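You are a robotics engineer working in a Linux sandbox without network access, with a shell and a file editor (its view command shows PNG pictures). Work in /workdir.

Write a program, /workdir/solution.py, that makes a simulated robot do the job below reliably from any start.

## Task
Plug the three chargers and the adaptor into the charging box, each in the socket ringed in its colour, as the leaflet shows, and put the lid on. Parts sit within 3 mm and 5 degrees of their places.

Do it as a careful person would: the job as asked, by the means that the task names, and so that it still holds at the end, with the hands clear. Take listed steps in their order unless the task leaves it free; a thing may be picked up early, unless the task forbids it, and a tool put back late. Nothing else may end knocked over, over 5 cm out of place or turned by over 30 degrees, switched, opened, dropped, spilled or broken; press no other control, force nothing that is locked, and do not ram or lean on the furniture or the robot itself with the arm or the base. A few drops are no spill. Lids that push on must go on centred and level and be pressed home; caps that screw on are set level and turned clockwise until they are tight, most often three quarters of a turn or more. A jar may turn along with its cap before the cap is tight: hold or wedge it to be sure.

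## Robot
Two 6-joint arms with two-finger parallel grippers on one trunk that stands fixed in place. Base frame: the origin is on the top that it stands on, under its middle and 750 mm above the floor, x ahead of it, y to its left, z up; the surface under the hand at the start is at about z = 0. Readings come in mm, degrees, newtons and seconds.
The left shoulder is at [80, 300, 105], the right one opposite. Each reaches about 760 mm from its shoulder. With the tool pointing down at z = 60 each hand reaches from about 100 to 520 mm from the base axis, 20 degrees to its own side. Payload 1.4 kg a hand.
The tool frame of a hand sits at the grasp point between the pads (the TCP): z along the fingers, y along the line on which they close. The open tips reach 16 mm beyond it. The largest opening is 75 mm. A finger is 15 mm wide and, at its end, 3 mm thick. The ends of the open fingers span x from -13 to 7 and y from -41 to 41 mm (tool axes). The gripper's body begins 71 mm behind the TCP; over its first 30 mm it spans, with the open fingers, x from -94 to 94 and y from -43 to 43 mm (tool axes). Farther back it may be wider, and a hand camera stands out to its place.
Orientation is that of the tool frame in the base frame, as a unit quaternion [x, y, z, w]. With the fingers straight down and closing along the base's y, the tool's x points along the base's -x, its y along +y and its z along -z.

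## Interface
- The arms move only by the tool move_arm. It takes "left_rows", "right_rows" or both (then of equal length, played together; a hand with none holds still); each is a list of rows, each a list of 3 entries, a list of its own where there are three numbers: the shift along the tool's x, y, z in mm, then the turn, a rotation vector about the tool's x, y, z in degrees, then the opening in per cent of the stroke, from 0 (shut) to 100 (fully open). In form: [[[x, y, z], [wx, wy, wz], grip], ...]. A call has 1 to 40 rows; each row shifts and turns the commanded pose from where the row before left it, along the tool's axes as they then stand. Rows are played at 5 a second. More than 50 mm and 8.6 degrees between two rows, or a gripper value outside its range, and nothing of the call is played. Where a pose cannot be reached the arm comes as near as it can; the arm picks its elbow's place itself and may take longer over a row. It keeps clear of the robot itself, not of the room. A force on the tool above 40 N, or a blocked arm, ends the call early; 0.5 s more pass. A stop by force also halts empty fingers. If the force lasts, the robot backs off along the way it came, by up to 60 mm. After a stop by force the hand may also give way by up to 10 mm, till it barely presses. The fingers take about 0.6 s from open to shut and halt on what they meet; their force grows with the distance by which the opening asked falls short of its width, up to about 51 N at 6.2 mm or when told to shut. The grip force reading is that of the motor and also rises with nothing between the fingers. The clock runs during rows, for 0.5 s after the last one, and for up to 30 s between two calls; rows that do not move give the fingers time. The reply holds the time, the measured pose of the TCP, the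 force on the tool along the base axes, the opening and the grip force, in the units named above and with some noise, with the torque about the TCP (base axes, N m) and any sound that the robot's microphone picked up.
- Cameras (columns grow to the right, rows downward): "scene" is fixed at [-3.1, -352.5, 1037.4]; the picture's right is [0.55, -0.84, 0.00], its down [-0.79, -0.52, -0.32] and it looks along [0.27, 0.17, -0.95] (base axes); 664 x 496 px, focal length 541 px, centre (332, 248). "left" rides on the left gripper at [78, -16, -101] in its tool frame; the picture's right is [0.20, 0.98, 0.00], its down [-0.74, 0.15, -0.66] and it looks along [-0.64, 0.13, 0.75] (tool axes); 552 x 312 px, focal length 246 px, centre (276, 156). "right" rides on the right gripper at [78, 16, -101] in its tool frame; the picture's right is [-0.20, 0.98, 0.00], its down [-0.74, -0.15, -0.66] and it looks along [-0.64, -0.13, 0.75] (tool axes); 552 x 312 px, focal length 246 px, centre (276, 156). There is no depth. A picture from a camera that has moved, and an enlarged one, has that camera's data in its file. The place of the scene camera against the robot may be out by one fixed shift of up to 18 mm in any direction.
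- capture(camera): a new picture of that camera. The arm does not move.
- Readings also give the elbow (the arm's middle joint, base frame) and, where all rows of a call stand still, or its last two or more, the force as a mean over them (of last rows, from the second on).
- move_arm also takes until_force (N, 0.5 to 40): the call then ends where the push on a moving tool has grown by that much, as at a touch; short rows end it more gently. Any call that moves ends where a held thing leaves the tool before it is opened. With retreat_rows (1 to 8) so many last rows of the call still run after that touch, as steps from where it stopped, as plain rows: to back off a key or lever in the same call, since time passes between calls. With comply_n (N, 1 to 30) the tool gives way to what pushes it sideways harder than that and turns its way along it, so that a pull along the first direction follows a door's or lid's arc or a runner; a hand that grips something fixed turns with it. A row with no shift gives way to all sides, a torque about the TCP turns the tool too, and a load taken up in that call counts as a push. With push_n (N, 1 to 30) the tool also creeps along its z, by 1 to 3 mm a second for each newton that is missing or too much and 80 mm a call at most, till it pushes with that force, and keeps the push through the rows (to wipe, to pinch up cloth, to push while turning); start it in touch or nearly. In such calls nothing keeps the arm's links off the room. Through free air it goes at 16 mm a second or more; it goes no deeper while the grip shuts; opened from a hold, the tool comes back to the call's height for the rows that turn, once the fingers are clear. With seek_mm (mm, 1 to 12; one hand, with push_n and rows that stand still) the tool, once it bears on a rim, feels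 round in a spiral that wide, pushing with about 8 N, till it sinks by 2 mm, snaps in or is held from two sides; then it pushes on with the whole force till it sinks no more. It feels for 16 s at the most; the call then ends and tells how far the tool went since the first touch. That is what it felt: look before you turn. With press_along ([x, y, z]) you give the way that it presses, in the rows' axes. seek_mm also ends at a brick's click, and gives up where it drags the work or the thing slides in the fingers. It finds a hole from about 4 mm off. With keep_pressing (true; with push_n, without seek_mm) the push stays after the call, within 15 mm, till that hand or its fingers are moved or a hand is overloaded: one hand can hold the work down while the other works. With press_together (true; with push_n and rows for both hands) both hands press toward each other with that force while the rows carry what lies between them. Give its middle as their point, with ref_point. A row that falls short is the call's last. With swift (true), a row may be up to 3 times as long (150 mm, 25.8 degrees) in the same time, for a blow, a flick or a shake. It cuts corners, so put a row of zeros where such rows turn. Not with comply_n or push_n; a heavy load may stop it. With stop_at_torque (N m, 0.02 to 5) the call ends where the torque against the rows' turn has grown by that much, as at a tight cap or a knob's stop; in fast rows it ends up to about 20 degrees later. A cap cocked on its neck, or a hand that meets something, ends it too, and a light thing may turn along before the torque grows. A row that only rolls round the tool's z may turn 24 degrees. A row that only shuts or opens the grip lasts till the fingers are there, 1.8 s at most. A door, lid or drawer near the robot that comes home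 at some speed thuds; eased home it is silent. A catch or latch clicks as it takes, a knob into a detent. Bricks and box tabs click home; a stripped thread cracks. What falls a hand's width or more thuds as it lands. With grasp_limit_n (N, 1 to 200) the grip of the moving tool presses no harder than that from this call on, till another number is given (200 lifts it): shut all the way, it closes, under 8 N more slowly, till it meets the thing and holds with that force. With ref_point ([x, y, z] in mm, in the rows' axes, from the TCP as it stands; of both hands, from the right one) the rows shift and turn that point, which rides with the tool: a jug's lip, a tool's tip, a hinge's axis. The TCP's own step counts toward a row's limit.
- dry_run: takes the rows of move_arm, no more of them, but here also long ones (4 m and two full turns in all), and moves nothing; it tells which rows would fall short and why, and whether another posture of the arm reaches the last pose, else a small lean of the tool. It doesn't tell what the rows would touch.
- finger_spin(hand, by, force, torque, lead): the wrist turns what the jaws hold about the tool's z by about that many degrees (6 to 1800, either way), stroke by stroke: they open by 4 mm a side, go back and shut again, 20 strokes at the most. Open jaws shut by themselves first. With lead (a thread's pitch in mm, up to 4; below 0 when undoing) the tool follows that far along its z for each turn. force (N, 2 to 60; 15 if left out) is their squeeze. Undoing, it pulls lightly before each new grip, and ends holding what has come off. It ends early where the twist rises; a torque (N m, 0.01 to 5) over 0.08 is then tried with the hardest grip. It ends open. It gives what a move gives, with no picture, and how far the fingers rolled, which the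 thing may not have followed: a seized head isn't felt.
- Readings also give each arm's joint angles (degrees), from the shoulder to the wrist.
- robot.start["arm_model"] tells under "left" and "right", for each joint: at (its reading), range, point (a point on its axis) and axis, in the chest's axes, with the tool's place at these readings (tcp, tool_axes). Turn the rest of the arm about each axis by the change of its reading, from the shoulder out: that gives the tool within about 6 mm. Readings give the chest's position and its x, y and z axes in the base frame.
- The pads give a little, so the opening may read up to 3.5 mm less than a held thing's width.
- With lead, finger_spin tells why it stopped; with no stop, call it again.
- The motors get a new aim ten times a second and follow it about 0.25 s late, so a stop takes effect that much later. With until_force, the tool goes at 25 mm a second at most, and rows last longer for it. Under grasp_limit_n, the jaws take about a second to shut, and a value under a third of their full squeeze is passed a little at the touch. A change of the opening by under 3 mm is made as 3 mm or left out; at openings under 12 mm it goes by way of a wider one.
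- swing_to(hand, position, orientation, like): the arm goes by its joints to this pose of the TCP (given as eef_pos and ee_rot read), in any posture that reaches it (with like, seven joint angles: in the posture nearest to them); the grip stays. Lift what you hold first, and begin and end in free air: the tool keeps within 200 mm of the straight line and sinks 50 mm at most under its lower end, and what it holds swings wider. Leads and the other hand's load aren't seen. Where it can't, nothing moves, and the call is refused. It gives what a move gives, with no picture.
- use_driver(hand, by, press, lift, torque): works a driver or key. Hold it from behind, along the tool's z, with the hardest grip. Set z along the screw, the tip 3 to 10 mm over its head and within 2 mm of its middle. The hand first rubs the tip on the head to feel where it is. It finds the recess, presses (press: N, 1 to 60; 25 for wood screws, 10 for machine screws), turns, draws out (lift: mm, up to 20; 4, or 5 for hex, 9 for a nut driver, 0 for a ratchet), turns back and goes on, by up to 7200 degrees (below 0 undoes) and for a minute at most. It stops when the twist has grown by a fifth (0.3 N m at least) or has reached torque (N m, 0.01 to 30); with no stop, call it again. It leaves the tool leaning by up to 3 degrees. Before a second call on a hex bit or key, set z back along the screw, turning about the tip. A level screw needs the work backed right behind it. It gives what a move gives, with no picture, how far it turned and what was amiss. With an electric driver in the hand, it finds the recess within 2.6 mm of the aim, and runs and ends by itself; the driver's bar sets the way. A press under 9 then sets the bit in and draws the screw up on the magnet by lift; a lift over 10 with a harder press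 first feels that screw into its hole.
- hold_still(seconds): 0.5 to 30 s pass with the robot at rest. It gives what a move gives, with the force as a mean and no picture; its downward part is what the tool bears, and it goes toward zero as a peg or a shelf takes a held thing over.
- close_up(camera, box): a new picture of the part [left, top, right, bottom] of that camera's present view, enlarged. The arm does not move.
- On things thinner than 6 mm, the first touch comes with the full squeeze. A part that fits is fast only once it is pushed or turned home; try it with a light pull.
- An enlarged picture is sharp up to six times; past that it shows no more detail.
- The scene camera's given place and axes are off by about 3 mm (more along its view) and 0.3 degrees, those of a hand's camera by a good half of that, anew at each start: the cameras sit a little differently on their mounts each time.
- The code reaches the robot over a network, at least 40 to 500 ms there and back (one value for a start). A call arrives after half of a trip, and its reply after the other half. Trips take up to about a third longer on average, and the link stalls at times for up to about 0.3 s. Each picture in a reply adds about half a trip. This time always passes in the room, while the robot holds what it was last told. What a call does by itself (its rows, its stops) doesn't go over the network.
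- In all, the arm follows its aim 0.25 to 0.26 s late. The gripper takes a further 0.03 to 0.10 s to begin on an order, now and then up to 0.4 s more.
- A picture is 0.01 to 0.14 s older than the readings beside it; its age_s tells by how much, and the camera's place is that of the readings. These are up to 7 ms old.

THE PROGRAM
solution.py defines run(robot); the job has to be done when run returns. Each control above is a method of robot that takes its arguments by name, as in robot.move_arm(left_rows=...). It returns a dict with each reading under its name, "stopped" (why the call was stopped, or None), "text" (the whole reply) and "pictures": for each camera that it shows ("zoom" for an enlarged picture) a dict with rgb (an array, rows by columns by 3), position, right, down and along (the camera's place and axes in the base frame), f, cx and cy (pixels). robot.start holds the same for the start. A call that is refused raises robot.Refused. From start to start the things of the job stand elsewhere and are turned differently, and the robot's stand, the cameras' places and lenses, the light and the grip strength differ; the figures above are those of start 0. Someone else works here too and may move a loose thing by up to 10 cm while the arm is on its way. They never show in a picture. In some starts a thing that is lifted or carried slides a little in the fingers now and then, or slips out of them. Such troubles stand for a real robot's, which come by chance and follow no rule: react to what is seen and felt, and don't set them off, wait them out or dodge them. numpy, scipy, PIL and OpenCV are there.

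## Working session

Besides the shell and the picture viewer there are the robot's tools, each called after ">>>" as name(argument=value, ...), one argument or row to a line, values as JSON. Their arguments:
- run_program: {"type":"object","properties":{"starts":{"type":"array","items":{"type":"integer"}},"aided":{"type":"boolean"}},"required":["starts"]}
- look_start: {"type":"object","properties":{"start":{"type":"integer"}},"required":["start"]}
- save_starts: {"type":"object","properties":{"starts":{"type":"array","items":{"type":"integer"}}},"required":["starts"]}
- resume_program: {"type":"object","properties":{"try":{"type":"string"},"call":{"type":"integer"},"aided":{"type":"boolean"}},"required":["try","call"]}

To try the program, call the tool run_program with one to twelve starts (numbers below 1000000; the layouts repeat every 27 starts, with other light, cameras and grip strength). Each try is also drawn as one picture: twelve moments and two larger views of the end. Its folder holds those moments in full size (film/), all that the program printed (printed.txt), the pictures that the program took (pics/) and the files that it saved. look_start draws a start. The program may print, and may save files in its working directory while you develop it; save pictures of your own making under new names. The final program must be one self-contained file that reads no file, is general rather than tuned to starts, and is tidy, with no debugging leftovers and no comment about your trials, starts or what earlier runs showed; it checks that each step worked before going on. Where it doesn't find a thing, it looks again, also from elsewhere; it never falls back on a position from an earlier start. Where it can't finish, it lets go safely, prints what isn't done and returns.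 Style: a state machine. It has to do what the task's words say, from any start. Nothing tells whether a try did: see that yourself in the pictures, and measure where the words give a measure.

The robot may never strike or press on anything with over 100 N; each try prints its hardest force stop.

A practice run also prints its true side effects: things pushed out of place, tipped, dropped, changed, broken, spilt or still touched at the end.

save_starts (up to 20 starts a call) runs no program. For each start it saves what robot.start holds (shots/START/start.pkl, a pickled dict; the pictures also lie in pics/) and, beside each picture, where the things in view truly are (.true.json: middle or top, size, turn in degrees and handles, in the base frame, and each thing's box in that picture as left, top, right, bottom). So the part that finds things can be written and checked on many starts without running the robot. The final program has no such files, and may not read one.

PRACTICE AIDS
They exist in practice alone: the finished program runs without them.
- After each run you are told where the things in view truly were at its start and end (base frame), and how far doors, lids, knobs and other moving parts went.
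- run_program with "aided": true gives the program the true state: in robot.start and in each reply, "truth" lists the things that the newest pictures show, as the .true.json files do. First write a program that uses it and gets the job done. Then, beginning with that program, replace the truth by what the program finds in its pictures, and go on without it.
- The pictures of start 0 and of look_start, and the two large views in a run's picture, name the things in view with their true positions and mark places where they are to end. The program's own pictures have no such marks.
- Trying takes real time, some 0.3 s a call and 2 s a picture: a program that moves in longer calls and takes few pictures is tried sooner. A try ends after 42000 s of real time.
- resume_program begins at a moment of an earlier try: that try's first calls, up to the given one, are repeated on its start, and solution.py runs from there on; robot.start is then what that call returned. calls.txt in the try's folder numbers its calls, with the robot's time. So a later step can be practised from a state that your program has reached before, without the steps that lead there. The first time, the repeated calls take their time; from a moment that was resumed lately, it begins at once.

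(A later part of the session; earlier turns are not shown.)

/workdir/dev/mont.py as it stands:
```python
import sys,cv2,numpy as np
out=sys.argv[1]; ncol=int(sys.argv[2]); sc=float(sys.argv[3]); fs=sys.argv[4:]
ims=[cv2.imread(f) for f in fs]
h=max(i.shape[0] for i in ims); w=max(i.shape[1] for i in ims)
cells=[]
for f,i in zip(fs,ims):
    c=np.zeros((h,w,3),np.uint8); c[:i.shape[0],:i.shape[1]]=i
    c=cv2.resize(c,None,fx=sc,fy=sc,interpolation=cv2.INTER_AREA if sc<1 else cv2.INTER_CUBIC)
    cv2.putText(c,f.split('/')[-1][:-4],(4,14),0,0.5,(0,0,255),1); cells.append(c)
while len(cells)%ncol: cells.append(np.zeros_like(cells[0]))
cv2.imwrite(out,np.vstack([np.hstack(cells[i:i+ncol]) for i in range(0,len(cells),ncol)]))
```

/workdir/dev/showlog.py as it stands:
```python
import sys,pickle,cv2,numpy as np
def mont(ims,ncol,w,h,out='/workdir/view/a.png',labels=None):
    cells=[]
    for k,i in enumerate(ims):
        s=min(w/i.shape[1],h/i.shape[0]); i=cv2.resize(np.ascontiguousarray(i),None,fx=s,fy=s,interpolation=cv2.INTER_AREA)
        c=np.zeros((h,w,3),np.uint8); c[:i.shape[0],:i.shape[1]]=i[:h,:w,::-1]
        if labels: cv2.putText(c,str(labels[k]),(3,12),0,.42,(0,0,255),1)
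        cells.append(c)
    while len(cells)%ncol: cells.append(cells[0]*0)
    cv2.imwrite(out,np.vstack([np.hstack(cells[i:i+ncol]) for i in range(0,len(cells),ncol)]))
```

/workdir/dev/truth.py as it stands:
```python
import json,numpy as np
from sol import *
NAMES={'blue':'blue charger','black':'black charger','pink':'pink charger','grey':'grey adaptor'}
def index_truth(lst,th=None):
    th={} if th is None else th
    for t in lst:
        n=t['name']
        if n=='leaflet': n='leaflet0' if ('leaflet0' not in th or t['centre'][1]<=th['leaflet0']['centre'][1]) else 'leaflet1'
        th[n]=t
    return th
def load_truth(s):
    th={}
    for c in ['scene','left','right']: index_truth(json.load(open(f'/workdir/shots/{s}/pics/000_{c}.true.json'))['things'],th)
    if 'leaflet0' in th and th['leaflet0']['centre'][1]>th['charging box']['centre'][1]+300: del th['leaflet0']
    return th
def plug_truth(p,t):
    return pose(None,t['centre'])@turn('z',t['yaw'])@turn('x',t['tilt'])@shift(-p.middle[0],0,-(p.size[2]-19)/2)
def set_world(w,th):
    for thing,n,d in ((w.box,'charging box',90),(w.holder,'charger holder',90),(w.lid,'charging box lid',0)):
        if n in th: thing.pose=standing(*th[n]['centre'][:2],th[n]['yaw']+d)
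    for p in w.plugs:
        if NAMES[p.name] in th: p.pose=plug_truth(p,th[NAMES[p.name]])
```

```bash
cd /workdir && cat src/60_planning.py
```

```text
# ---------------------------------------------------------------- free space

# The arms' feet and shoulders, and the camera's pole between them.
FIXTURES = make_feet().blocks + [
    Post(shift(x, y, z), radius, height) for x, y, z, radius, height in (
        [(x, y, z, radius, 70) for x, y, _ in BASES.values() for z, radius in ((0, 37), (70, 50))]
        + [(0, 0, 0, 51, 55), (0, 0, 0, 35, 105)])] + [Block((-300, -24, 0), (20, 24, 900))]
CLUTTER = 35.0  # the height of things that are no part of the job


class World:
    """What is known of the table, and how much room an arm has over it."""

    def __init__(self, arms):
        self.arms = arms
        self.box, self.holder, self.lid = make_box(), make_holder(), make_lid()
        self.plugs = make_plugs()
        self.table = TableMap()

    def things(self, without=()):
        return [thing for thing in [self.box, self.holder, self.lid] + self.plugs
                if thing.pose is not None and thing not in without
                and all(thing is not arm.held for arm in self.arms.values())]

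    def solids(self, without=()):
        blocks = [block for thing in self.things(without) for block in thing.solids()]
        if self.box.pose is not None:
            cord = self.box.pose @ standing(55, -108, -30)
            blocks.append(Block((0, -12, 0), (300, 12, 20), frame=cord))
        return blocks + FIXTURES

    def over_box(self, point):
        return self.box.pose is not None and bool((np.abs(carry(inverse(self.box.pose), point)[:2]) < (50, 125)).all())

    def seats(self, thing):
        """The poses in which a plug or the lid may end."""
        if thing is self.lid:
            return [self.box.pose @ standing(0, 0, yaw, BOX_HEIGHT - LID_LIP) for yaw in (90, -90)]
        yaws = (90, -90) if thing.symmetric else (90,)
        return [self.box.pose @ standing(0, SOCKETS[thing.name], yaw, STRIP_TOP) for yaw in yaws]

    def plugged_in(self, plug, seat):
        """From now on the plug is part of the box."""
        self.box.blocks.append(plug.blocks[0].at(seat))
        self.plugs.remove(plug)

    def distance(self, points, radii, solids):
        """Room (n) that rows of balls (n, m, 3) have from the solids, the leaflet and the walls."""
        room = (self.table.room(points) - radii).min(1)
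        low, high = (points - radii[:, None]).min(1), (points + radii[:, None]).max(1)
        for block in solids:
            corners = block.corners()
            near = ((low < corners.max(0) + 40) & (high > corners.min(0) - 40)).all(1)
            if near.any():
                room[near] = np.minimum(room[near], (block.distance(points[near]) - radii).min(1))
        return np.minimum(room, 40.0)

    def room_for(self, thing, where, without=()):
        """Room that a thing would have in a pose."""
        points = carry(where, thing.surface())[None]
        return self.distance(points, np.zeros(points.shape[1]), self.solids([thing, *without]))[0]

    def room(self, arm, q, opening, without=(), load=None):
        """Room from the things and height over the table at each of the joint readings q."""
        points, radii = arm.balls(q, opening)
        upper = len(LINK_BALLS[0])
        own, own_radii = points[:, -upper:], radii[-upper:]
        points, radii = points[:, :-upper], radii[:-upper]
        hand = len(radii) - len(LINK_BALLS[1]) - len(LINK_BALLS[2])
        bulky = np.flatnonzero(radii[:hand] > 15)
        apart = np.linalg.norm(points[:, bulky, None] - own[:, None], axis=-1)
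        room = (apart - radii[bulky, None] - own_radii).min((1, 2))
        if load is not None:
            points = np.concatenate([points, carry(arm.tool(np.atleast_2d(q)), load)], 1)
            radii = np.r_[radii, np.zeros(len(load))]
        for other in self.arms.values():
            if other is not arm:
                centres, sizes = other.balls(other.home, STROKE)
                for centre, size in zip(centres[0, sizes > 20], sizes[sizes > 20]):
                    apart = np.linalg.norm(points[:, radii > 15] - centre, axis=-1)
                    room = np.minimum(room, (apart - radii[radii > 15] - size - 25).min(1))
        room = np.minimum(room, self.distance(points, radii, self.solids(without)))
        return room, (points[..., 2] - radii).min(1)


def raised(arm, q, height):
    """Joint readings that lift the tool straight up, letting it lean out where it must."""
    path = [q]
    while (tool := arm.tool(path[-1]))[2, 3] < height - 1:
        outward = np.array([math.sin(path[-1][0]), -math.cos(path[-1][0]), 0])
        rise = [0, 0, min(15, height - tool[2, 3])]
        options = arm.solve(np.array([nudged(tool, np.r_[rise, lean * outward])
                                      for lean in np.radians(np.arange(0, 12, 1.5))]))
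        fine = joint_margin(options) >= min(2.5, joint_margin(path[-1]))
        if not fine.any():
            break
        path.append(options[fine.argmax()])
    return path


def route(world, arm, goal, wanted=20.0):
    """Rows to the joint readings `goal` along the lowest path with room to spare."""
    start = arm.joints()
    load = None if arm.held is None else carry(arm.in_hand, arm.held.surface())
    opening = arm.width()

    def drawn_in(q, posture):
        return np.r_[q[0], np.radians(posture), q[4:]]

    def candidates():
        yield [start, goal]
        for posture in (None, (0, 8, 62), (-15, 10, 55), (-35, 25, 50)):
            for height in (85, 115, 145, 185, 240):
                up, down = raised(arm, start, height), raised(arm, goal, height)[::-1]
                middle = [drawn_in(q, posture) for q in (up[-1], down[0])] if posture else []
                yield up + middle + down

    best, best_spare = None, -np.inf
    for corners in candidates():
        rows = in_rows(corners)
        fine = np.vstack([start, rows])
        fine = np.vstack([np.linspace(a, b, 4)[:-1] for a, b in zip(fine[:-1], fine[1:])])
        room, height = world.room(arm, fine, opening, load=load)
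        room = np.minimum(room, height - CLUTTER)
        hand = carry(arm.tool(fine), [(0, 0, 0)])[:, 0]
        need = np.minimum.reduce([np.full(len(room), wanted)] + [
            room[end] - 2 + 0.15 * np.linalg.norm(hand - hand[end], axis=1) for end in (0, -1)])
        spare = (room - need).min()
        if spare >= 0:
            return rows
        if spare > best_spare and (room >= min(3, room[0] - 1, room[-1] - 1)).all():
            best, best_spare = rows, spare
    if best is None:
        raise Setback(f"no free way for the {arm.side} arm")
    return best


def viewpoints(world, arm, targets, distances, clutter=CLUTTER):
    """Joint readings from which the arm's camera sees the targets over its fingers, and their costs."""
    point, mount = targets.mean(0), arm.mount()
    ray = mount[:3, :3] @ unit((0, -0.3, 1))
    tools = np.array([pose(None, point) @ turn("z", yaw) @ turn("y", 180 + tilt) @ pose(None, -mount[:3, 3] - far * ray)
                      for yaw in range(0, 360, 15) for tilt in range(-30, 41, 10) for far in distances])
    q = arm.solve(tools)
    tools, q = tools[joint_margin(q) > 3], q[joint_margin(q) > 3]
    if not len(q):
        return q, np.zeros(0)
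    load = None if arm.held is None else carry(arm.in_hand, arm.held.surface())
    room, height = world.room(arm, q, arm.width(), load=load)
    room = np.minimum(room, height - clutter)
    eyes = (tools @ mount)[:, :3, 3]
    slant = np.degrees(np.arccos(unit(eyes - point)[:, 2]))
    blocks = world.solids()
    hidden = [np.any([block.hides(eye, targets, 0.5) for block in blocks], 0).mean() for eye in eyes]
    costs = (slant / 40) ** 2 + 4 * np.array(hidden) + 15 / np.maximum(room, 1)
    safe = room > (15 if arm.sightings else 35)
    return q[safe], costs[safe]


# ---------------------------------------------------------------- grasps and regrasps

class Grasp:
    """The tool's pose in a thing's frame, with the width that the fingers close on."""

    def __init__(self, frame, width, cost=0.0):
        self.frame, self.width, self.cost = frame, width, cost

    def opening(self, spare):
        return min(STROKE, self.width + 2 * spare)

    def squared(self, frame):
        """What becomes of a nearby tool pose when the fingers close and centre the thing."""
        closing = self.frame[:3, 1]
        along = unit(frame[:3, 2] - closing * (frame[:3, 2] @ closing))
        place = frame[:3, 3] + closing * ((self.frame[:3, 3] - frame[:3, 3]) @ closing)
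        return pose(np.c_[np.cross(closing, along), closing, along], place)


def plug_grasps(plug, cramped):
    """Grasps across a plug's width or depth, from all round; where it is cramped, also by its edge."""
    grasps = []
    for axis, sign, angle in itertools.product((0, 1), (1, -1), range(-178, 180, 4)):
        closing, sideways = sign * np.eye(3)[axis], np.eye(3)[1 - axis]
        along = math.sin(math.radians(angle)) * sideways - math.cos(math.radians(angle)) * np.eye(3)[2]
        across = np.cross(closing, along)
        middle = plug.middle * (1, 1, 1) if axis == 0 else plug.middle * (0.5, 1, 1)
        inside = plug.size / 2 - 5.0 - 6.5 * np.abs(across)
        places = [(10, 0, 0.0)] + [(3, 0, 0.2), (-1, 0, 0.6)] * (abs(angle) < 32)
        places += [(0, 0, 1.0), (2, -8, 1.5), (2, 8, 1.5)] * cramped
        for depth, aside, cost in places:
            tip = middle + np.clip(depth * along + aside * across, -inside, inside)
            frame = pose(np.c_[across, closing, along], tip - FINGER_TIP * along)
            grasps.append(Grasp(frame, plug.size[axis], cost))
    return grasps


def lid_grasps():
    """Grasps across the middle of the lid's handle."""
    tip = shift(z=LID_TOP + 6)
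    return [Grasp(tip @ turn("z", yaw) @ turn("y", 180 + tilt) @ shift(z=-FINGER_TIP), HANDLE_WIDTH)
            for yaw in (0, 180) for tilt in range(-36, 37, 4)]


class Station:
    """A pose in which a thing can rest: on the table, in the holder, in its socket or on the box's rim."""

    TILTS = {"table": (-63, 52), "holder": (-63, 52), "socket": (-31, 3), "rim": (-37, 37)}  # > 0: camera up

    def __init__(self, kind, where, cost=0.0):
        self.kind, self.pose, self.cost = kind, where, cost
        self.final = kind in ("socket", "rim")


def grasp_costs(world, arm, thing, stations, grasps, leeway=0.0):
    """How awkward each grasp is at each station; infinite where it cannot be made.

    Leeway (mm and degrees) is taken off the margins that are kept to the things and the joints' limits.
    """
    frames = np.array([grasp.frame for grasp in grasps])
    costs = np.full((len(stations), len(grasps)), np.inf)
    widths = np.array([grasp.width for grasp in grasps])
    for kind in {station.kind for station in stations}:
        rows = np.array([i for i, station in enumerate(stations) if station.kind == kind])
        tools = np.array([stations[i].pose for i in rows])[:, None] @ frames
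        tilt = np.degrees(np.arctan2(tools[..., 2, 0], -tools[..., 2, 2]))
        low, high = Station.TILTS[kind]
        i, j = np.nonzero((np.abs(tools[..., 2, 1]) < 0.45) & (tilt > low) & (tilt < high))
        if not len(i):
            continue
        tools, tilt = tools[i, j], tilt[i, j]
        q = arm.solve(tools)
        margin = np.minimum(joint_margin(q), joint_margin(arm.solve(shift(z=35) @ tools))) + leeway / 2
        if stations[rows[0]].final:
            pressed = joint_margin(q + 35 * push_lead(q, (0, 0, 20)))
            margin = np.minimum(margin, np.maximum(pressed + 3, 3.01))
        for width in np.unique(widths):
            k = np.flatnonzero((margin > 3) & (widths[j] == width))
            if not len(k):
                continue
            opening = min(STROKE, width + (5 if kind == "socket" else 9))
            room, height = world.room(arm, q[k], opening, without=[thing])
            room = room + leeway
            cost = 1 + 3 / np.maximum(room, 0.1) + 2 / (margin[k] - 2) + 1 / np.maximum(height, 0.1)
            if kind == "socket":
                pins_abreast = np.abs(frames[j[k], 0, 1]) > 0.7
                pins_hidden = frames[j[k], 0, 0] * thing.middle[0] > 8
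                cost += np.where(pins_abreast, ((tilt[k] + 14) / 14) ** 2, 1 + ((tilt[k] + 22) / 14) ** 2) + pins_hidden
            else:
                cost += (tilt[k] / (25 if kind == "rim" else 70)) ** 2
            costs[rows[i[k]], j[k]] = np.where((room > 1.0) & (height > 1.5), cost, np.inf)
    return costs + [grasp.cost for grasp in grasps] + [[station.cost] for station in stations]


class Regrasps:
    """The cheapest chain of grasps and stations that brings a plug or the lid to its seat."""

    EFFORTS = ((False, 0.0, 11), (True, 0.0, 19), (True, 3.0, np.inf))  # by way of the table, leeway, fair cost

    def __init__(self, world, thing, with_table, leeway):
        self.world, self.thing, self.arms, self.leeway = world, thing, list(world.arms.values()), leeway
        if thing is world.lid:
            self.grasps = lid_grasps()
            self.stations = [Station("rim", seat) for seat in world.seats(thing)]
        else:
            self.grasps = plug_grasps(thing, leeway > 0)
            self.stations = [Station("socket", seat) for seat in world.seats(thing)] + self.holder_stations()
        self.stations += self.table_stations() if with_table else []
        self.costs = np.hstack([self.costs_for(arm, self.stations, self.grasps) for arm in self.arms])
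        self.remaining = np.array([0 if station.final else np.inf for station in self.stations])
        for _ in range(4):
            self.onward = (self.costs + self.remaining[:, None]).min(0)
            self.remaining = np.minimum(self.remaining, (self.costs + self.onward).min(1))

    def costs_for(self, arm, stations, grasps):
        return grasp_costs(self.world, arm, self.thing, stations, grasps, self.leeway)

    def holder_stations(self):
        holder, stations = self.world.holder, []
        if holder.pose is None:
            return []
        for x, yaw in itertools.product(range(-105, 106, 15), (0, 180)):
            where = holder.pose @ standing(x, 0, yaw, RAIL_TOP) @ shift(-self.thing.middle[0])
            if self.world.room_for(self.thing, where, [holder]) > 12:
                stations.append(Station("holder", where, abs(x) / 600))
        return stations

    def table_stations(self):
        """Free places on bare wood, near the way that the thing has to go."""
        world, thing = self.world, self.thing
        spots = world.table.bare_spots(60 if thing is world.lid else 40)
        flat = np.c_[spots, np.full(len(spots), 15.0)][:, None]
        spots = spots[world.distance(flat, np.array([45.0]), world.solids([thing])) > 12]
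        toward = world.box if thing is world.lid or world.holder.pose is None else world.holder
        detour = sum(np.linalg.norm(spots - end.pose[:2, 3], axis=1) for end in (thing, toward))
        chosen = []
        for k in np.argsort(detour):
            if len(chosen) < 16 and all(np.linalg.norm(spots[k] - spots[c]) > 65 for c in chosen):
                chosen.append(k)
        if thing is world.lid:
            rests = [standing(0, 0, yaw) for yaw in range(0, 360, 30)]
        else:
            faces = ("back", "front") if thing.face() in ("top", "bottom") else (thing.face(),)
            rests = [thing.resting(face, 0, 0, yaw) for face in faces for yaw in range(0, 360, 30)]
        stations = [Station("table", shift(*spots[k]) @ rest, 0.5 + detour[k] / 1000) for k in chosen for rest in rests]
        return [station for station in stations if thing is not world.lid
                or (world.room_for(thing, station.pose) > 15 and world.table.is_bare(carry(station.pose, thing.surface())))]

    def first_grasp(self, shunned=()):
        """Cost, arm and grasp with which to take the thing from where it is."""
        here = [Station("table", self.thing.pose)]
        total = self.onward + np.hstack([self.costs_for(arm, here, self.grasps)[0] for arm in self.arms])
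        options = list(itertools.product(self.arms, self.grasps))
        for side, frame in shunned:
            total += [2.0 * (arm.side == side and gap(grasp.frame, frame)[1] < 10) for arm, grasp in options]
        best = int(total.argmin())
        return (total[best], *options[best])

    def next_station(self, arm, grasp, shunned=()):
        """Cost and station to which the arm best takes the thing that it holds with this grasp."""
        total = self.costs_for(arm, self.stations, [grasp])[:, 0] + self.remaining
        for where in shunned:
            total += [2.0 * (not s.final and gap(s.pose, where)[0] < 25) for s in self.stations]
        best = int(total.argmin())
        return total[best], self.stations[best]
```

```bash
cd /workdir && cat src/30_kinematics.py src/40_arm.py; cat dev/tail.py; cat dev/refit.py
```

```text
# ---------------------------------------------------------------- an arm's shape

BASES = {"left": np.array([60.0, 300.0, 0.0]), "right": np.array([60.0, -300.0, 0.0])}
SHOULDER, UPPER_ARM, FOREARM, WRIST = (20.0, 105.0), 264.0, (245.0, 60.0), 74.0
FLANGE = turn("y", 90) @ shift(44.0, 0, 166.3)
JOINT_LIMITS = np.radians([[-140, 140], [-80, 110], [-66, 85], [-88, 88], [-72, 72], [-118, 118]])
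STIFFNESS = np.array([80, 80, 80, 10, 10, 10]) * 1e3  # of the joints, N mm a radian
STROKE = 75.0
FINGER_BACK = ([-75, -56, -50, -32, 16], [-96, -96, -75, -48, -6])  # tool z, x of the slanted edge
FINGER_THICKNESS = ([-75, -52, -12, 16], [21, 21, 7, 3])
FINGER_FRONT, FINGER_TIP = 7.0, 16.0


def camera_mount(side):
    s = 1 if side == "right" else -1
    axes = [[-0.203 * s, 0.9792, 0], [-0.7385, -0.153 * s, -0.6567], [-0.643, -0.1333 * s, 0.7542]]
    return pose(Rotation.from_matrix(np.array(axes).T).as_matrix(), (77.8, 16.05 * s, -101.35))


def link_frames(q):
    """Frames of upper arm, forearm, wrist and tool over the arm's base, for joints (..., 6)."""
    q = np.moveaxis(np.asarray(q, float), -1, 0)
    upper = spin(2, q[0]) @ shift(SHOULDER[0], 0, SHOULDER[1]) @ spin(1, q[1])
    fore = upper @ shift(z=UPPER_ARM) @ spin(1, q[2])
    wrist = fore @ shift(FOREARM[0], 0, FOREARM[1]) @ spin(1, q[3])
    return upper, fore, wrist, wrist @ shift(WRIST) @ spin(2, q[4]) @ spin(0, q[5]) @ FLANGE


def solve_joints(tool):
    """Joints for tool poses (..., 4, 4) over the arm's base; NaN beyond its length."""
    hub = tool @ inverse(FLANGE)
    yaw = np.arctan2(hub[..., 1, 3], hub[..., 0, 3])
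    hub = spin(2, -yaw) @ hub
    pitch = np.arctan2(-hub[..., 2, 0], hub[..., 0, 0])
    out = hub[..., 0, 3] - SHOULDER[0] - WRIST * np.cos(pitch)
    up = hub[..., 2, 3] - SHOULDER[1] + WRIST * np.sin(pitch)
    span = np.hypot(out, up)
    cosine = (UPPER_ARM ** 2 + span ** 2 - math.hypot(*FOREARM) ** 2) / (2 * UPPER_ARM * span)
    lean = np.arctan2(out, up) - np.arccos(np.where(np.abs(cosine) <= 1, cosine, np.nan))
    slope = np.arctan2(UPPER_ARM * np.cos(lean) - up, out - UPPER_ARM * np.sin(lean))
    slope = slope + math.atan2(FOREARM[1], FOREARM[0])
    return np.stack([yaw, lean, slope - lean, pitch - slope,
                     np.arcsin(np.clip(hub[..., 1, 0], -1, 1)),
                     np.arctan2(-hub[..., 1, 2], hub[..., 1, 1])], -1)


def joint_margin(q):
    """Degrees to the nearest joint limit; negative where the joints cannot be had."""
    margin = np.minimum(q - JOINT_LIMITS[:, 0], JOINT_LIMITS[:, 1] - q).min(-1)
    return np.degrees(np.nan_to_num(margin, nan=-1.0))


def push_lead(q, point):
    """How far joints (..., 6) must be led for each newton that a point of the tool bears straight down.

    The joints are springs of unlike stiffness: a command that merely lies deeper would tip the tool.
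    """
    nearby = np.asarray(q)[..., None, :] + 1e-4 * np.vstack([np.zeros(6), np.eye(6)])
    heights = link_frames(nearby)[3][..., 2, :] @ np.r_[point, 1]
    return (heights[..., :1] - heights[..., 1:]) / 1e-4 / STIFFNESS


def in_rows(corners):
    """A path of joint readings cut into rows, with a short rest at each corner."""
    rows = []
    for a, b in zip(corners[:-1], corners[1:]):
        tools = link_frames(np.linspace(a, b, 9))[3]
        distance, angle = np.max([gap(s, t) for s, t in zip(tools[:-1], tools[1:])], 0) * 8
        count = math.ceil(max(distance / 35, angle / 7.5, 1e-6))
        rows += list(np.linspace(a, b, count + 1)[1:]) + [b] * (count > 1)
    return np.array(rows + [corners[-1]])


def hand_balls(side, opening):
    """Balls (x, y, z, radius) that fill the hand, swollen by the doubt about its turn."""
    balls = []
    for z in (14, 9, 3, -4, -12, -21, -31, -42, -54, -64):
        radius = np.interp(z, *FINGER_THICKNESS) / 2
        low, high = np.interp(z, *FINGER_BACK) + radius, FINGER_FRONT - radius
        for x in np.linspace(low, high, int((high - low) / (3 + radius)) + 2):
            balls += [(x, s * (opening / 2 + radius), z, radius) for s in (-1, 1)]
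    balls += [(x, y, -80, 17) for x in np.linspace(-82, -7, 4) for y in (-30, -10, 10, 30)]
    balls += [(-44, 0, -110, 31), (-44, 0, -140, 31), (-44, 0, -170, 36), (-83, 0, -185, 38),
              (-86, 0, -104, 16)]
    lens = np.array([88, 18 if side == "right" else -18, -112])
    balls += [(*((1 - t) * np.array([-15, 0, -126]) + t * lens), 7) for t in np.linspace(0.15, 0.8, 6)]
    balls = np.array(balls + [(*lens, 17)], float)
    balls[:, 3] += 0.025 * np.linalg.norm(balls[:, :3], axis=1)
    return balls


LINK_BALLS = (np.array([(0, 0, z, 42) for z in np.linspace(40, UPPER_ARM, 6)]),
              np.array([(x, 0, FOREARM[1], 38) for x in np.linspace(45, FOREARM[0], 6)]),
              np.array([(40, 0, 20, 42)]))


def finger_outlines(opening, margin=1.5):
    """Corner points of convex pieces that cover the fingers and the palm in a picture."""
    pieces = []
    for s in (-1, 1):
        for levels in ((FINGER_TIP + margin, -12), (-12, -32, -52, -75)):
            pieces.append(np.array([
                (x, s * (opening / 2 + y), z) for z in levels
                for x in (FINGER_FRONT + margin, np.interp(z, *FINGER_BACK) - margin)
                for y in (-margin, np.interp(z, *FINGER_THICKNESS) + margin)]))
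    return pieces + [Block((-96, -60, -75), (FINGER_FRONT, 60, -62)).corners()]


# ---------------------------------------------------------------- moving an arm

class Arm:
    """One arm: its calibrated kinematics, what it holds, and its moves."""

    # Doubt about the joints' zeros, the base's place and lean, and the camera's place.
    DOUBT = np.r_[np.radians([2.0] * 6), 10, 10, 4, np.radians([0.4, 0.4, 0.05]), 1.2, 1.2, 1.2]

    def __init__(self, link, side):
        self.link, self.side = link, side
        self.errors, self.sightings = np.zeros(len(self.DOUBT)), []
        self.opening = STROKE
        self.held = None
        self.in_hand = None
        self.home = self.upright(50 if side == "left" else -20)
        self.aimed = self.joints()  # the command, as joint readings

    @staticmethod
    def upright(yaw):
        """Joint readings with the hand drawn in, high over the table."""
        return np.radians([yaw, -10, 8, 85, 0, 0])

    def reading(self, name):
        return self.link.readings[f"{self.side}_{name}"]

    def width(self):
        return float(self.reading("width"))

    def joints(self):
        read = pose(Rotation.from_quat(self.reading("ee_rot")).as_matrix(), self.reading("eef_pos"))
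        return solve_joints(pose(None, -BASES[self.side]) @ read)

    def base(self, errors=None):
        return nudged(pose(None, BASES[self.side]), (self.errors if errors is None else errors)[6:12])

    def mount(self, errors=None):
        return pose(None, (self.errors if errors is None else errors)[12:]) @ camera_mount(self.side)

    def tool(self, q=None, errors=None):
        """Where the tool truly is at these joint readings."""
        errors = self.errors if errors is None else errors
        return self.base(errors) @ link_frames((self.joints() if q is None else q) + errors[:6])[3]

    def solve(self, tool):
        return solve_joints(inverse(self.base()) @ tool) - self.errors[:6]

    def forget(self):
        self.errors, self.sightings = np.zeros(len(self.DOUBT)), []

    def calibrate(self, camera):
        """Refit the arm's errors, given where its camera truly is now."""
        self.sightings.append((self.joints(), camera))
        q = np.array([joints for joints, _ in self.sightings])
        seen = np.array([where for _, where in self.sightings])

        def misfit(scaled):
            errors = scaled * self.DOUBT
            tools, true = self.tool(q, errors), seen @ inverse(self.mount(errors))
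            turns = Rotation.from_matrix(true[:, :3, :3] @ np.swapaxes(tools[:, :3, :3], 1, 2))
            misses = np.c_[(true - tools)[:, :3, 3] / 1.0, np.degrees(turns.as_rotvec()) / 0.3]
            return np.r_[(misses / (1 + misses ** 2 / 9) ** 0.25).ravel(), scaled]

        self.errors = least_squares(misfit, self.errors / self.DOUBT).x * self.DOUBT

    def balls(self, q, opening):
        """Centres (n, m, 3) and radii (m) of the balls of hand and links; the links come last."""
        *links, tool = [self.base() @ frame for frame in link_frames(np.atleast_2d(q) + self.errors[:6])]
        parts = [(tool, hand_balls(self.side, opening))] + list(zip(links[::-1], LINK_BALLS[::-1]))
        return (np.concatenate([carry(frame, balls[:, :3]) for frame, balls in parts], 1),
                np.concatenate([balls[:, 3] for _, balls in parts]))

    def grip_value(self):
        return float(np.clip(100 * self.opening / STROKE, 0, 100))

    def play(self, path, **options):
        """Command a path of joint readings, one row each; returns why it stopped early, or None."""
        tools = link_frames(np.vstack([self.aimed, path]))[3]
        steps = inverse(tools[:-1]) @ tools[1:]
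        turns = np.degrees(Rotation.from_matrix(steps[:, :3, :3]).as_rotvec())
        rows = [[step[:3, 3].round(3).tolist(), twist.round(3).tolist(), self.grip_value()]
                for step, twist in zip(steps, turns)]
        for first in range(0, len(rows), 40):
            stopped = self.link.move(self.side, rows[first:first + 40], **options)
            self.aimed = self.joints() if stopped else path[:first + 40][-1]
            if stopped:
                return stopped
        return None

    def go(self, path):
        """Move through free air along a path that begins where the arm is."""
        stopped = self.play(np.vstack([in_rows([self.aimed, self.joints()])[:-1], path]))
        self.aimed = self.joints()
        if stopped:
            raise Setback(f"the {self.side} arm was stopped on its way: {stopped}")

    def set_opening(self, opening):
        self.opening = min(opening, STROKE)
        self.play([self.aimed] * 3)

    def line(self, goal, pace=20.0, **options):
        """Move the command straight on by as much as the tool lacks of a pose, by pace mm a row."""
        distance, angle = gap(self.tool(), goal)
        count = math.ceil(max(distance / pace, angle / 6, 1))
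        start, step = self.tool(self.aimed), offset(self.tool(), goal)
        path = self.solve(np.array([nudged(start, step * k / count) for k in range(1, count + 1)]))
        if joint_margin(path[-1]) < -4 or np.isnan(path).any():
            raise Setback(f"the {self.side} arm cannot reach its aim")
        return self.play(np.vstack([path, path[-1]]), **options)

    def settle(self, goal, within=1.0, tries=4, pace=20.0):
        """Move to a pose and make up for the joints' friction, which is worst in height."""
        for _ in range(tries):
            miss = offset(self.tool(), goal)
            if np.linalg.norm(miss * (1, 1, 0.4, 40, 40, 60)) < within:
                break
            stopped = self.line(goal, pace)
            if stopped:
                raise Setback(f"the {self.side} arm was stopped: {stopped}")

    def steer(self, q, rows):
        """Move the command evenly to joint readings, whether or not the tool can follow."""
        rows = max(rows, len(in_rows([self.aimed, q])))
        return self.play(np.vstack([np.linspace(self.aimed, q, rows + 1)[1:], q, q]))

    def relax(self):
        """Take back what was commanded beyond where the tool has got to."""
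        self.steer(self.joints(), 2)

    def push(self):
        """The force with which the tool bears down."""
        return float(self.reading("wrist_force")[2])


class Link:
    """The calls to the robot, its newest readings, and what it has heard."""

    def __init__(self, robot):
        self.robot, self.sounds = robot, ""
        self.readings = {name: value for name, value in robot.start.items() if name != "pictures"}

    def move(self, side, rows, **options):
        try:
            reply = self.robot.move_arm(**{f"{side}_rows": rows}, **options)
        except self.robot.Refused as refusal:
            raise Setback(f"a move was refused: {refusal}") from None
        self.readings.update(reply)
        self.sounds += "".join(line for line in reply["text"].splitlines() if line.startswith("heard"))
        return reply["stopped"]

    def picture(self, camera, box=None):
        if box is None:
            return self.robot.capture(camera=camera)["pictures"][camera]
        return self.robot.close_up(camera=camera, box=box)["pictures"]["zoom"]




# ======================================================= dev hooks
import pickle as _pk, time as _time, traceback as _tb, functools as _ft, os as _os
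np.set_printoptions(precision=1,suppress=True,linewidth=200)
_NAMES={'blue':'blue charger','black':'black charger','pink':'pink charger','grey':'grey adaptor','box':'charging box','holder':'charger holder','lid':'charging box lid'}
_S=dict(truth={},calls=0,job=None,log=[],n=0,state='',fits=[],pic=None)
def _true(thing):
    t=_S['truth'].get(_NAMES.get(thing.name))
    if t is None: return None
    if isinstance(thing,Plug): return np.array(t['centre'])
    return np.array(t['centre'])*[1,1,0]
def _mid(thing,P): return carry(P,(thing.middle[0],0,(thing.size[2]-19)/2)) if isinstance(thing,Plug) else P[:3,3]
def _log(*a): _S['log'].append(f"[{_S['calls']}] "+' '.join(str(x) for x in a))
class _Robot:
    def __init__(s,r): s.r=r; s.start=r.start; s.Refused=r.Refused; s.note(r.start)
    def note(s,rep):
        for t in rep.get('truth') or []: _S['truth'][t['name']]=t
    def __getattr__(s,n):
        def f(**k):
            rep=getattr(s.r,n)(**k); _S['calls']+=1; s.note(rep)
            if n=='move_arm':
                o={a:b for a,b in k.items() if 'rows' not in a}; side='left' if 'left_rows' in k else 'right'
                txt=[l for l in rep['text'].split('\n') if not l.startswith(('left','right','chest','clock'))]
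                if rep['stopped'] or o or txt or abs(rep[side+'_wrist_force'][2])>9: _log('   move',o,np.array(rep[side+'_wrist_force']),np.array(rep[side+'_ft_torque'])*10,txt)
            return rep
        return f
def _draw(f,tag):
    v=f.view; im=v.rgb.clip(0,255).astype(np.uint8); im=cv2.resize(im,None,fx=1.5,fy=1.5,interpolation=cv2.INTER_CUBIC)
    for p,w in zip((f.sketch.pixels+.5)*1.5-.5,f.sketch.weights): cv2.circle(im,tuple((p*16).clip(-1e6,1e6).astype(int).tolist()),15,(0,255,0) if w>.5 else (255,255,0),-1,cv2.LINE_AA,4)
    cv2.imwrite(f'f{_S["calls"]:03d}_{tag}.jpg',im[:,:,::-1],[1,88])
def _ev(f):
    k=f.sketch; P=f.pose[None]; w,st=k.strength(P,0,slice(None)); x=''
    if isinstance(f.thing,Plug): n,ps=f.pins(); x=f' ha{k.likeness(P,[k.halo])[0]:.2f} pin{n:.0f}/{ps:.2f}'
    return f'm{f.merit:.2f} sh{w[0]/k.whole:.2f} st{st[0]:.2f} li{k.likeness(P,k.patches)[0]:.2f}'+x
def _report(f,tag):
    if f is None: _log(' ',tag,'none'); return
    if getattr(f,'told',0): return
    f.told=1; t=_true(f.thing); e='' if t is None else _mid(f.thing,f.pose)-t; o=offset(f.start,f.pose)
    _log(' ',tag,f.thing.name,_ev(f),'moved',o[:3],np.degrees(o[3:]),'err',e,*(['true',_S['truth'][_NAMES[f.thing.name]]['centre'],_S['truth'][_NAMES[f.thing.name]].get('tilt')] if f.held and t is not None else []))
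    _draw(f,f'{tag}_{f.thing.name}')
    v=f.view; _S['fits'].append(dict(call=_S['calls'],tag=tag,name=f.thing.name,pic=v.picture,cam=v.pose,wood=v.wood0,fingers=v.fingers,balls=v.balls0,start=f.start,doubt=f.doubt.parts,others=[(b.half,b.radius,b.frame) for b in f.others],held=f.held,pose=f.pose,truth=_S['truth'].get(_NAMES.get(f.thing.name))))
_vi=View.__init__
def _vinit(s,picture,camera,wood,fingers=(),balls=()):
    _vi(s,picture,camera,wood,fingers,balls); s.picture={k:picture[k] for k in('rgb','f','cx','cy')}; s.wood0=wood; s.balls0=balls
View.__init__=_vinit
_depth=[0]
def _wrap(cls,name,after):
    old=getattr(cls,name)
    @_ft.wraps(old)
    def new(s,*a,**k):
        _depth[0]+=1
        try: r=old(s,*a,**k)
        finally: _depth[0]-=1
        after(s,r,*a); return r
    setattr(cls,name,new)
_wrap(Eyes,'identify',lambda s,r,*a:_report(r,'identify'))
_wrap(Fit,'polish',lambda s,r,*a:_depth[0]==0 and _report(r,'held' if r.held else 'fit'))
def _settled(s,r,goal,*a):
    o=offset(s.tool(),goal); _log('   settle',o[:3],np.degrees(o[3:]))
_old_settle=Arm.settle
def _settle(s,goal,*a,**k):
    c=_S['calls']; _old_settle(s,goal,*a,**k); o=offset(s.tool(),goal); _log('   settle',_S['calls']-c,o[:3],np.degrees(o[3:]))
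Arm.settle=_settle
_old_cal=Arm.calibrate
def _cal(s,c):
    before=offset(s.tool(),c@inverse(s.mount())); _old_cal(s,c); _log('   cal',np.degrees(s.joints()).round(),'pre',before[:3],np.degrees(before[3:]))
    if len(s.sightings)==6: _log('   errors',np.degrees(s.errors[:6]),s.errors[6:9],np.degrees(s.errors[9:12]),s.errors[12:],'res',np.array([gap(s.tool(q)@s.mount(),c) for q,c in s.sightings]).T.tolist().__repr__()[:0],np.array([gap(s.tool(q)@s.mount(),c) for q,c in s.sightings]).max(0))
Arm.calibrate=_cal
_olm=Job.lid_miss
def _lm(s,w):
    r=_olm(s,w); _log('   lid_miss',np.array(r),_S['truth']['charging box lid']['centre'],_S['truth']['charging box']['centre']); return r
Job.lid_miss=_lm
def _tilt(T): return round(math.degrees(math.atan2(T[2,0],-T[2,2])))
_print=print
def print(*a,**k): _log(*a); _print(*a,**k) if str(a[0])[0]!=' ' else None
import io as _io, zlib as _z, base64 as _b64
_SNAP=None
class _P(_pk.Pickler):
    def persistent_id(s,o):
        if isinstance(o,_Robot): return 'robot'
        if isinstance(o,type) and o.__module__==Job.__module__: return o.__name__
def _snap(job,n):
    b=_io.BytesIO(); _P(b).dump((job,n,_S['calls'],_S['truth'])); open(f'snap_{_S["calls"]:03d}_{n}.bin','wb').write(_z.compress(b.getvalue()))
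def _unsnap(data,robot):
    class U(_pk.Unpickler):
        def persistent_load(s,i): return robot if i=='robot' else globals()[i]
    return U(_io.BytesIO(_z.decompress(data))).load()
def run(robot):
    t0=_time.time(); robot=_Robot(robot)
    if _SNAP:
        job,n,_S['calls'],_S['truth']=_unsnap(_b64.b64decode(_SNAP),robot); state=getattr(job,n)
        if '_patch' in globals(): state=_patch(job) or state
    else: job=Job(robot); state=job.begin
    _S['job']=job
    try:
        while state:
            n=state.__name__; x=''
            if n=='take': x=f'{job.part.name} {job.arm.side} w{job.grasp.width} tilt {_tilt(job.part.pose@job.grasp.frame)} q{np.degrees(job.arm.solve(job.part.pose@job.grasp.frame)).round()}'
            if n in('set_down','insert','cover'): x=f'{job.station.kind} {job.station.pose[:3,3].round()} tilt {_tilt(job.hand_for(job.station.pose))} q{np.degrees(job.arm.solve(job.hand_for(job.station.pose))).round()}'
            _snap(job,n); _log('==',n,x,f"t={job.link.readings['clock']:.0f} real={_time.time()-t0:.0f}")
            try: state=state()
            except Setback as setback:
                _log('!! SETBACK',setback); _print('setback',n,setback,end='; '); state=job.recover(setback)
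    except Exception: _log(_tb.format_exc()); _print(_tb.format_exc()[-300:])
    finally:
        open('log.txt','w').write('\n'.join(_S['log'])+'\n'); _pk.dump(_S['fits'],open('fits.pkl','wb'))
import sys,glob; sys.path.insert(0,'/workdir/dev')
from vt import *
import snap,sol
np.set_printoptions(precision=1,suppress=True,linewidth=170)
def fits(run,name=None,calls=None):
    S=sorted(glob.glob(f'/workdir/{run}/snap_*.bin'),key=lambda p:int(p.split('snap_')[1].split('_')[0]))
    for f in pickle.load(open(f'/workdir/{run}/fits.pkl','rb')):
        if (name and f['name']!=name) or (calls and f['call'] not in calls): continue
        T={t.name:t for t in make_plugs()+[make_box(),make_holder(),make_lid(),make_feet()]}[f['name']]
        if f['name']=='box': T.blocks+=snap.load([s for s in S if int(s.split('snap_')[1].split('_')[0])<f['call']][-1]).world.box.blocks[5:]
        f['thing']=T; f['view']=View(f['pic'],f['cam'],f['wood'],f['fingers'],f['balls']); f['oth']=[Block(-h,h,r,None,fr) for h,r,fr in f['others']]
        f['d']=Doubt(np.eye(4),1,1); f['d'].parts=f['doubt']; yield f
def again(f,tries=900): return Fit(f['view'],f['thing'],f['start'],f['d'],f['oth'],f['held']).scatter(tries).polish()
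def err(f,P):
    t=f['truth']; th=f['thing']
    if t is None: return None
    return carry(P,(th.middle[0],0,(th.size[2]-19)/2))-t['centre'] if isinstance(th,Plug) else np.r_[P[:3,3]-np.array(t['centre'])*[1,1,0],(heading(P)-t['yaw']+45)%90-45]
if __name__=='__main__':
    ims=[];lab=[]
    for f in fits(sys.argv[1],sys.argv[2],[int(c) for c in sys.argv[3:]]):
        g=again(f); print(f['call'],'old',err(f,f['pose']),'new',err(f,g.pose),'m%.2f'%g.merit,np.round(g.edges(),2).tolist()); ims.append(draw(g,crop=False)); lab.append(f['call'])
    mont(ims[-6:],2,690,390,labels=lab[-6:])
```

```bash
cd /workdir && cat dev/vt.py | head -60; ls runs/026_start0/f139* runs/026_start0/f142* runs/026_start4/f140* runs/026_start4/f154* runs/026_start5/f222* runs/026_start5/f225*; python3 dev/mont.py view/m.png 2 0.8 runs/026_start0/f139* runs/026_start4/f140* runs/026_start4/f154* runs/026_start5/f222*
```

```text
import sys,json,pickle,time; sys.path.insert(0,'/workdir/dev')
import sol; from sol import *
from truth import *
from showlog import mont
np.set_printoptions(precision=2,suppress=True,linewidth=170)
if not hasattr(sol,'TableMap'): sol.TableMap=lambda:None
class FL:
    def __init__(s,st): s.readings=dict(st)
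def campose(p): return pose(Rotation.from_matrix(np.c_[p['right'],p['down'],p['along']]).as_matrix(),p['position'])
def draw(f,im=None,crop=True,scale=2,col=(0,255,0)):
    v=f.view; im=cv2.resize(v.rgb.clip(0,255).astype(np.uint8),None,fx=scale,fy=scale,interpolation=cv2.INTER_CUBIC) if im is None else im
    P=(f.sketch.pixels+.5)*scale-.5
    for p,w in zip(P,f.sketch.weights): cv2.circle(im,tuple((p*16).clip(-1e6,1e6).astype(int).tolist()),14,col if w>.5 else (255,255,0),-1,cv2.LINE_AA,4)
    if crop and len(P):
        a=np.maximum(P.min(0)-25,0).astype(int); b=np.maximum((P.max(0)+25).astype(int),a+10); c=im[a[1]:b[1],a[0]:b[0]]
        if c.size: im=c
    return im
runs/026_start0/f139_identify_black.jpg
runs/026_start0/f142_identify_black.jpg
runs/026_start4/f140_fit_holder.jpg
runs/026_start4/f154_identify_black.jpg
runs/026_start5/f222_identify_grey.jpg
runs/026_start5/f225_identify_grey.jpg
```

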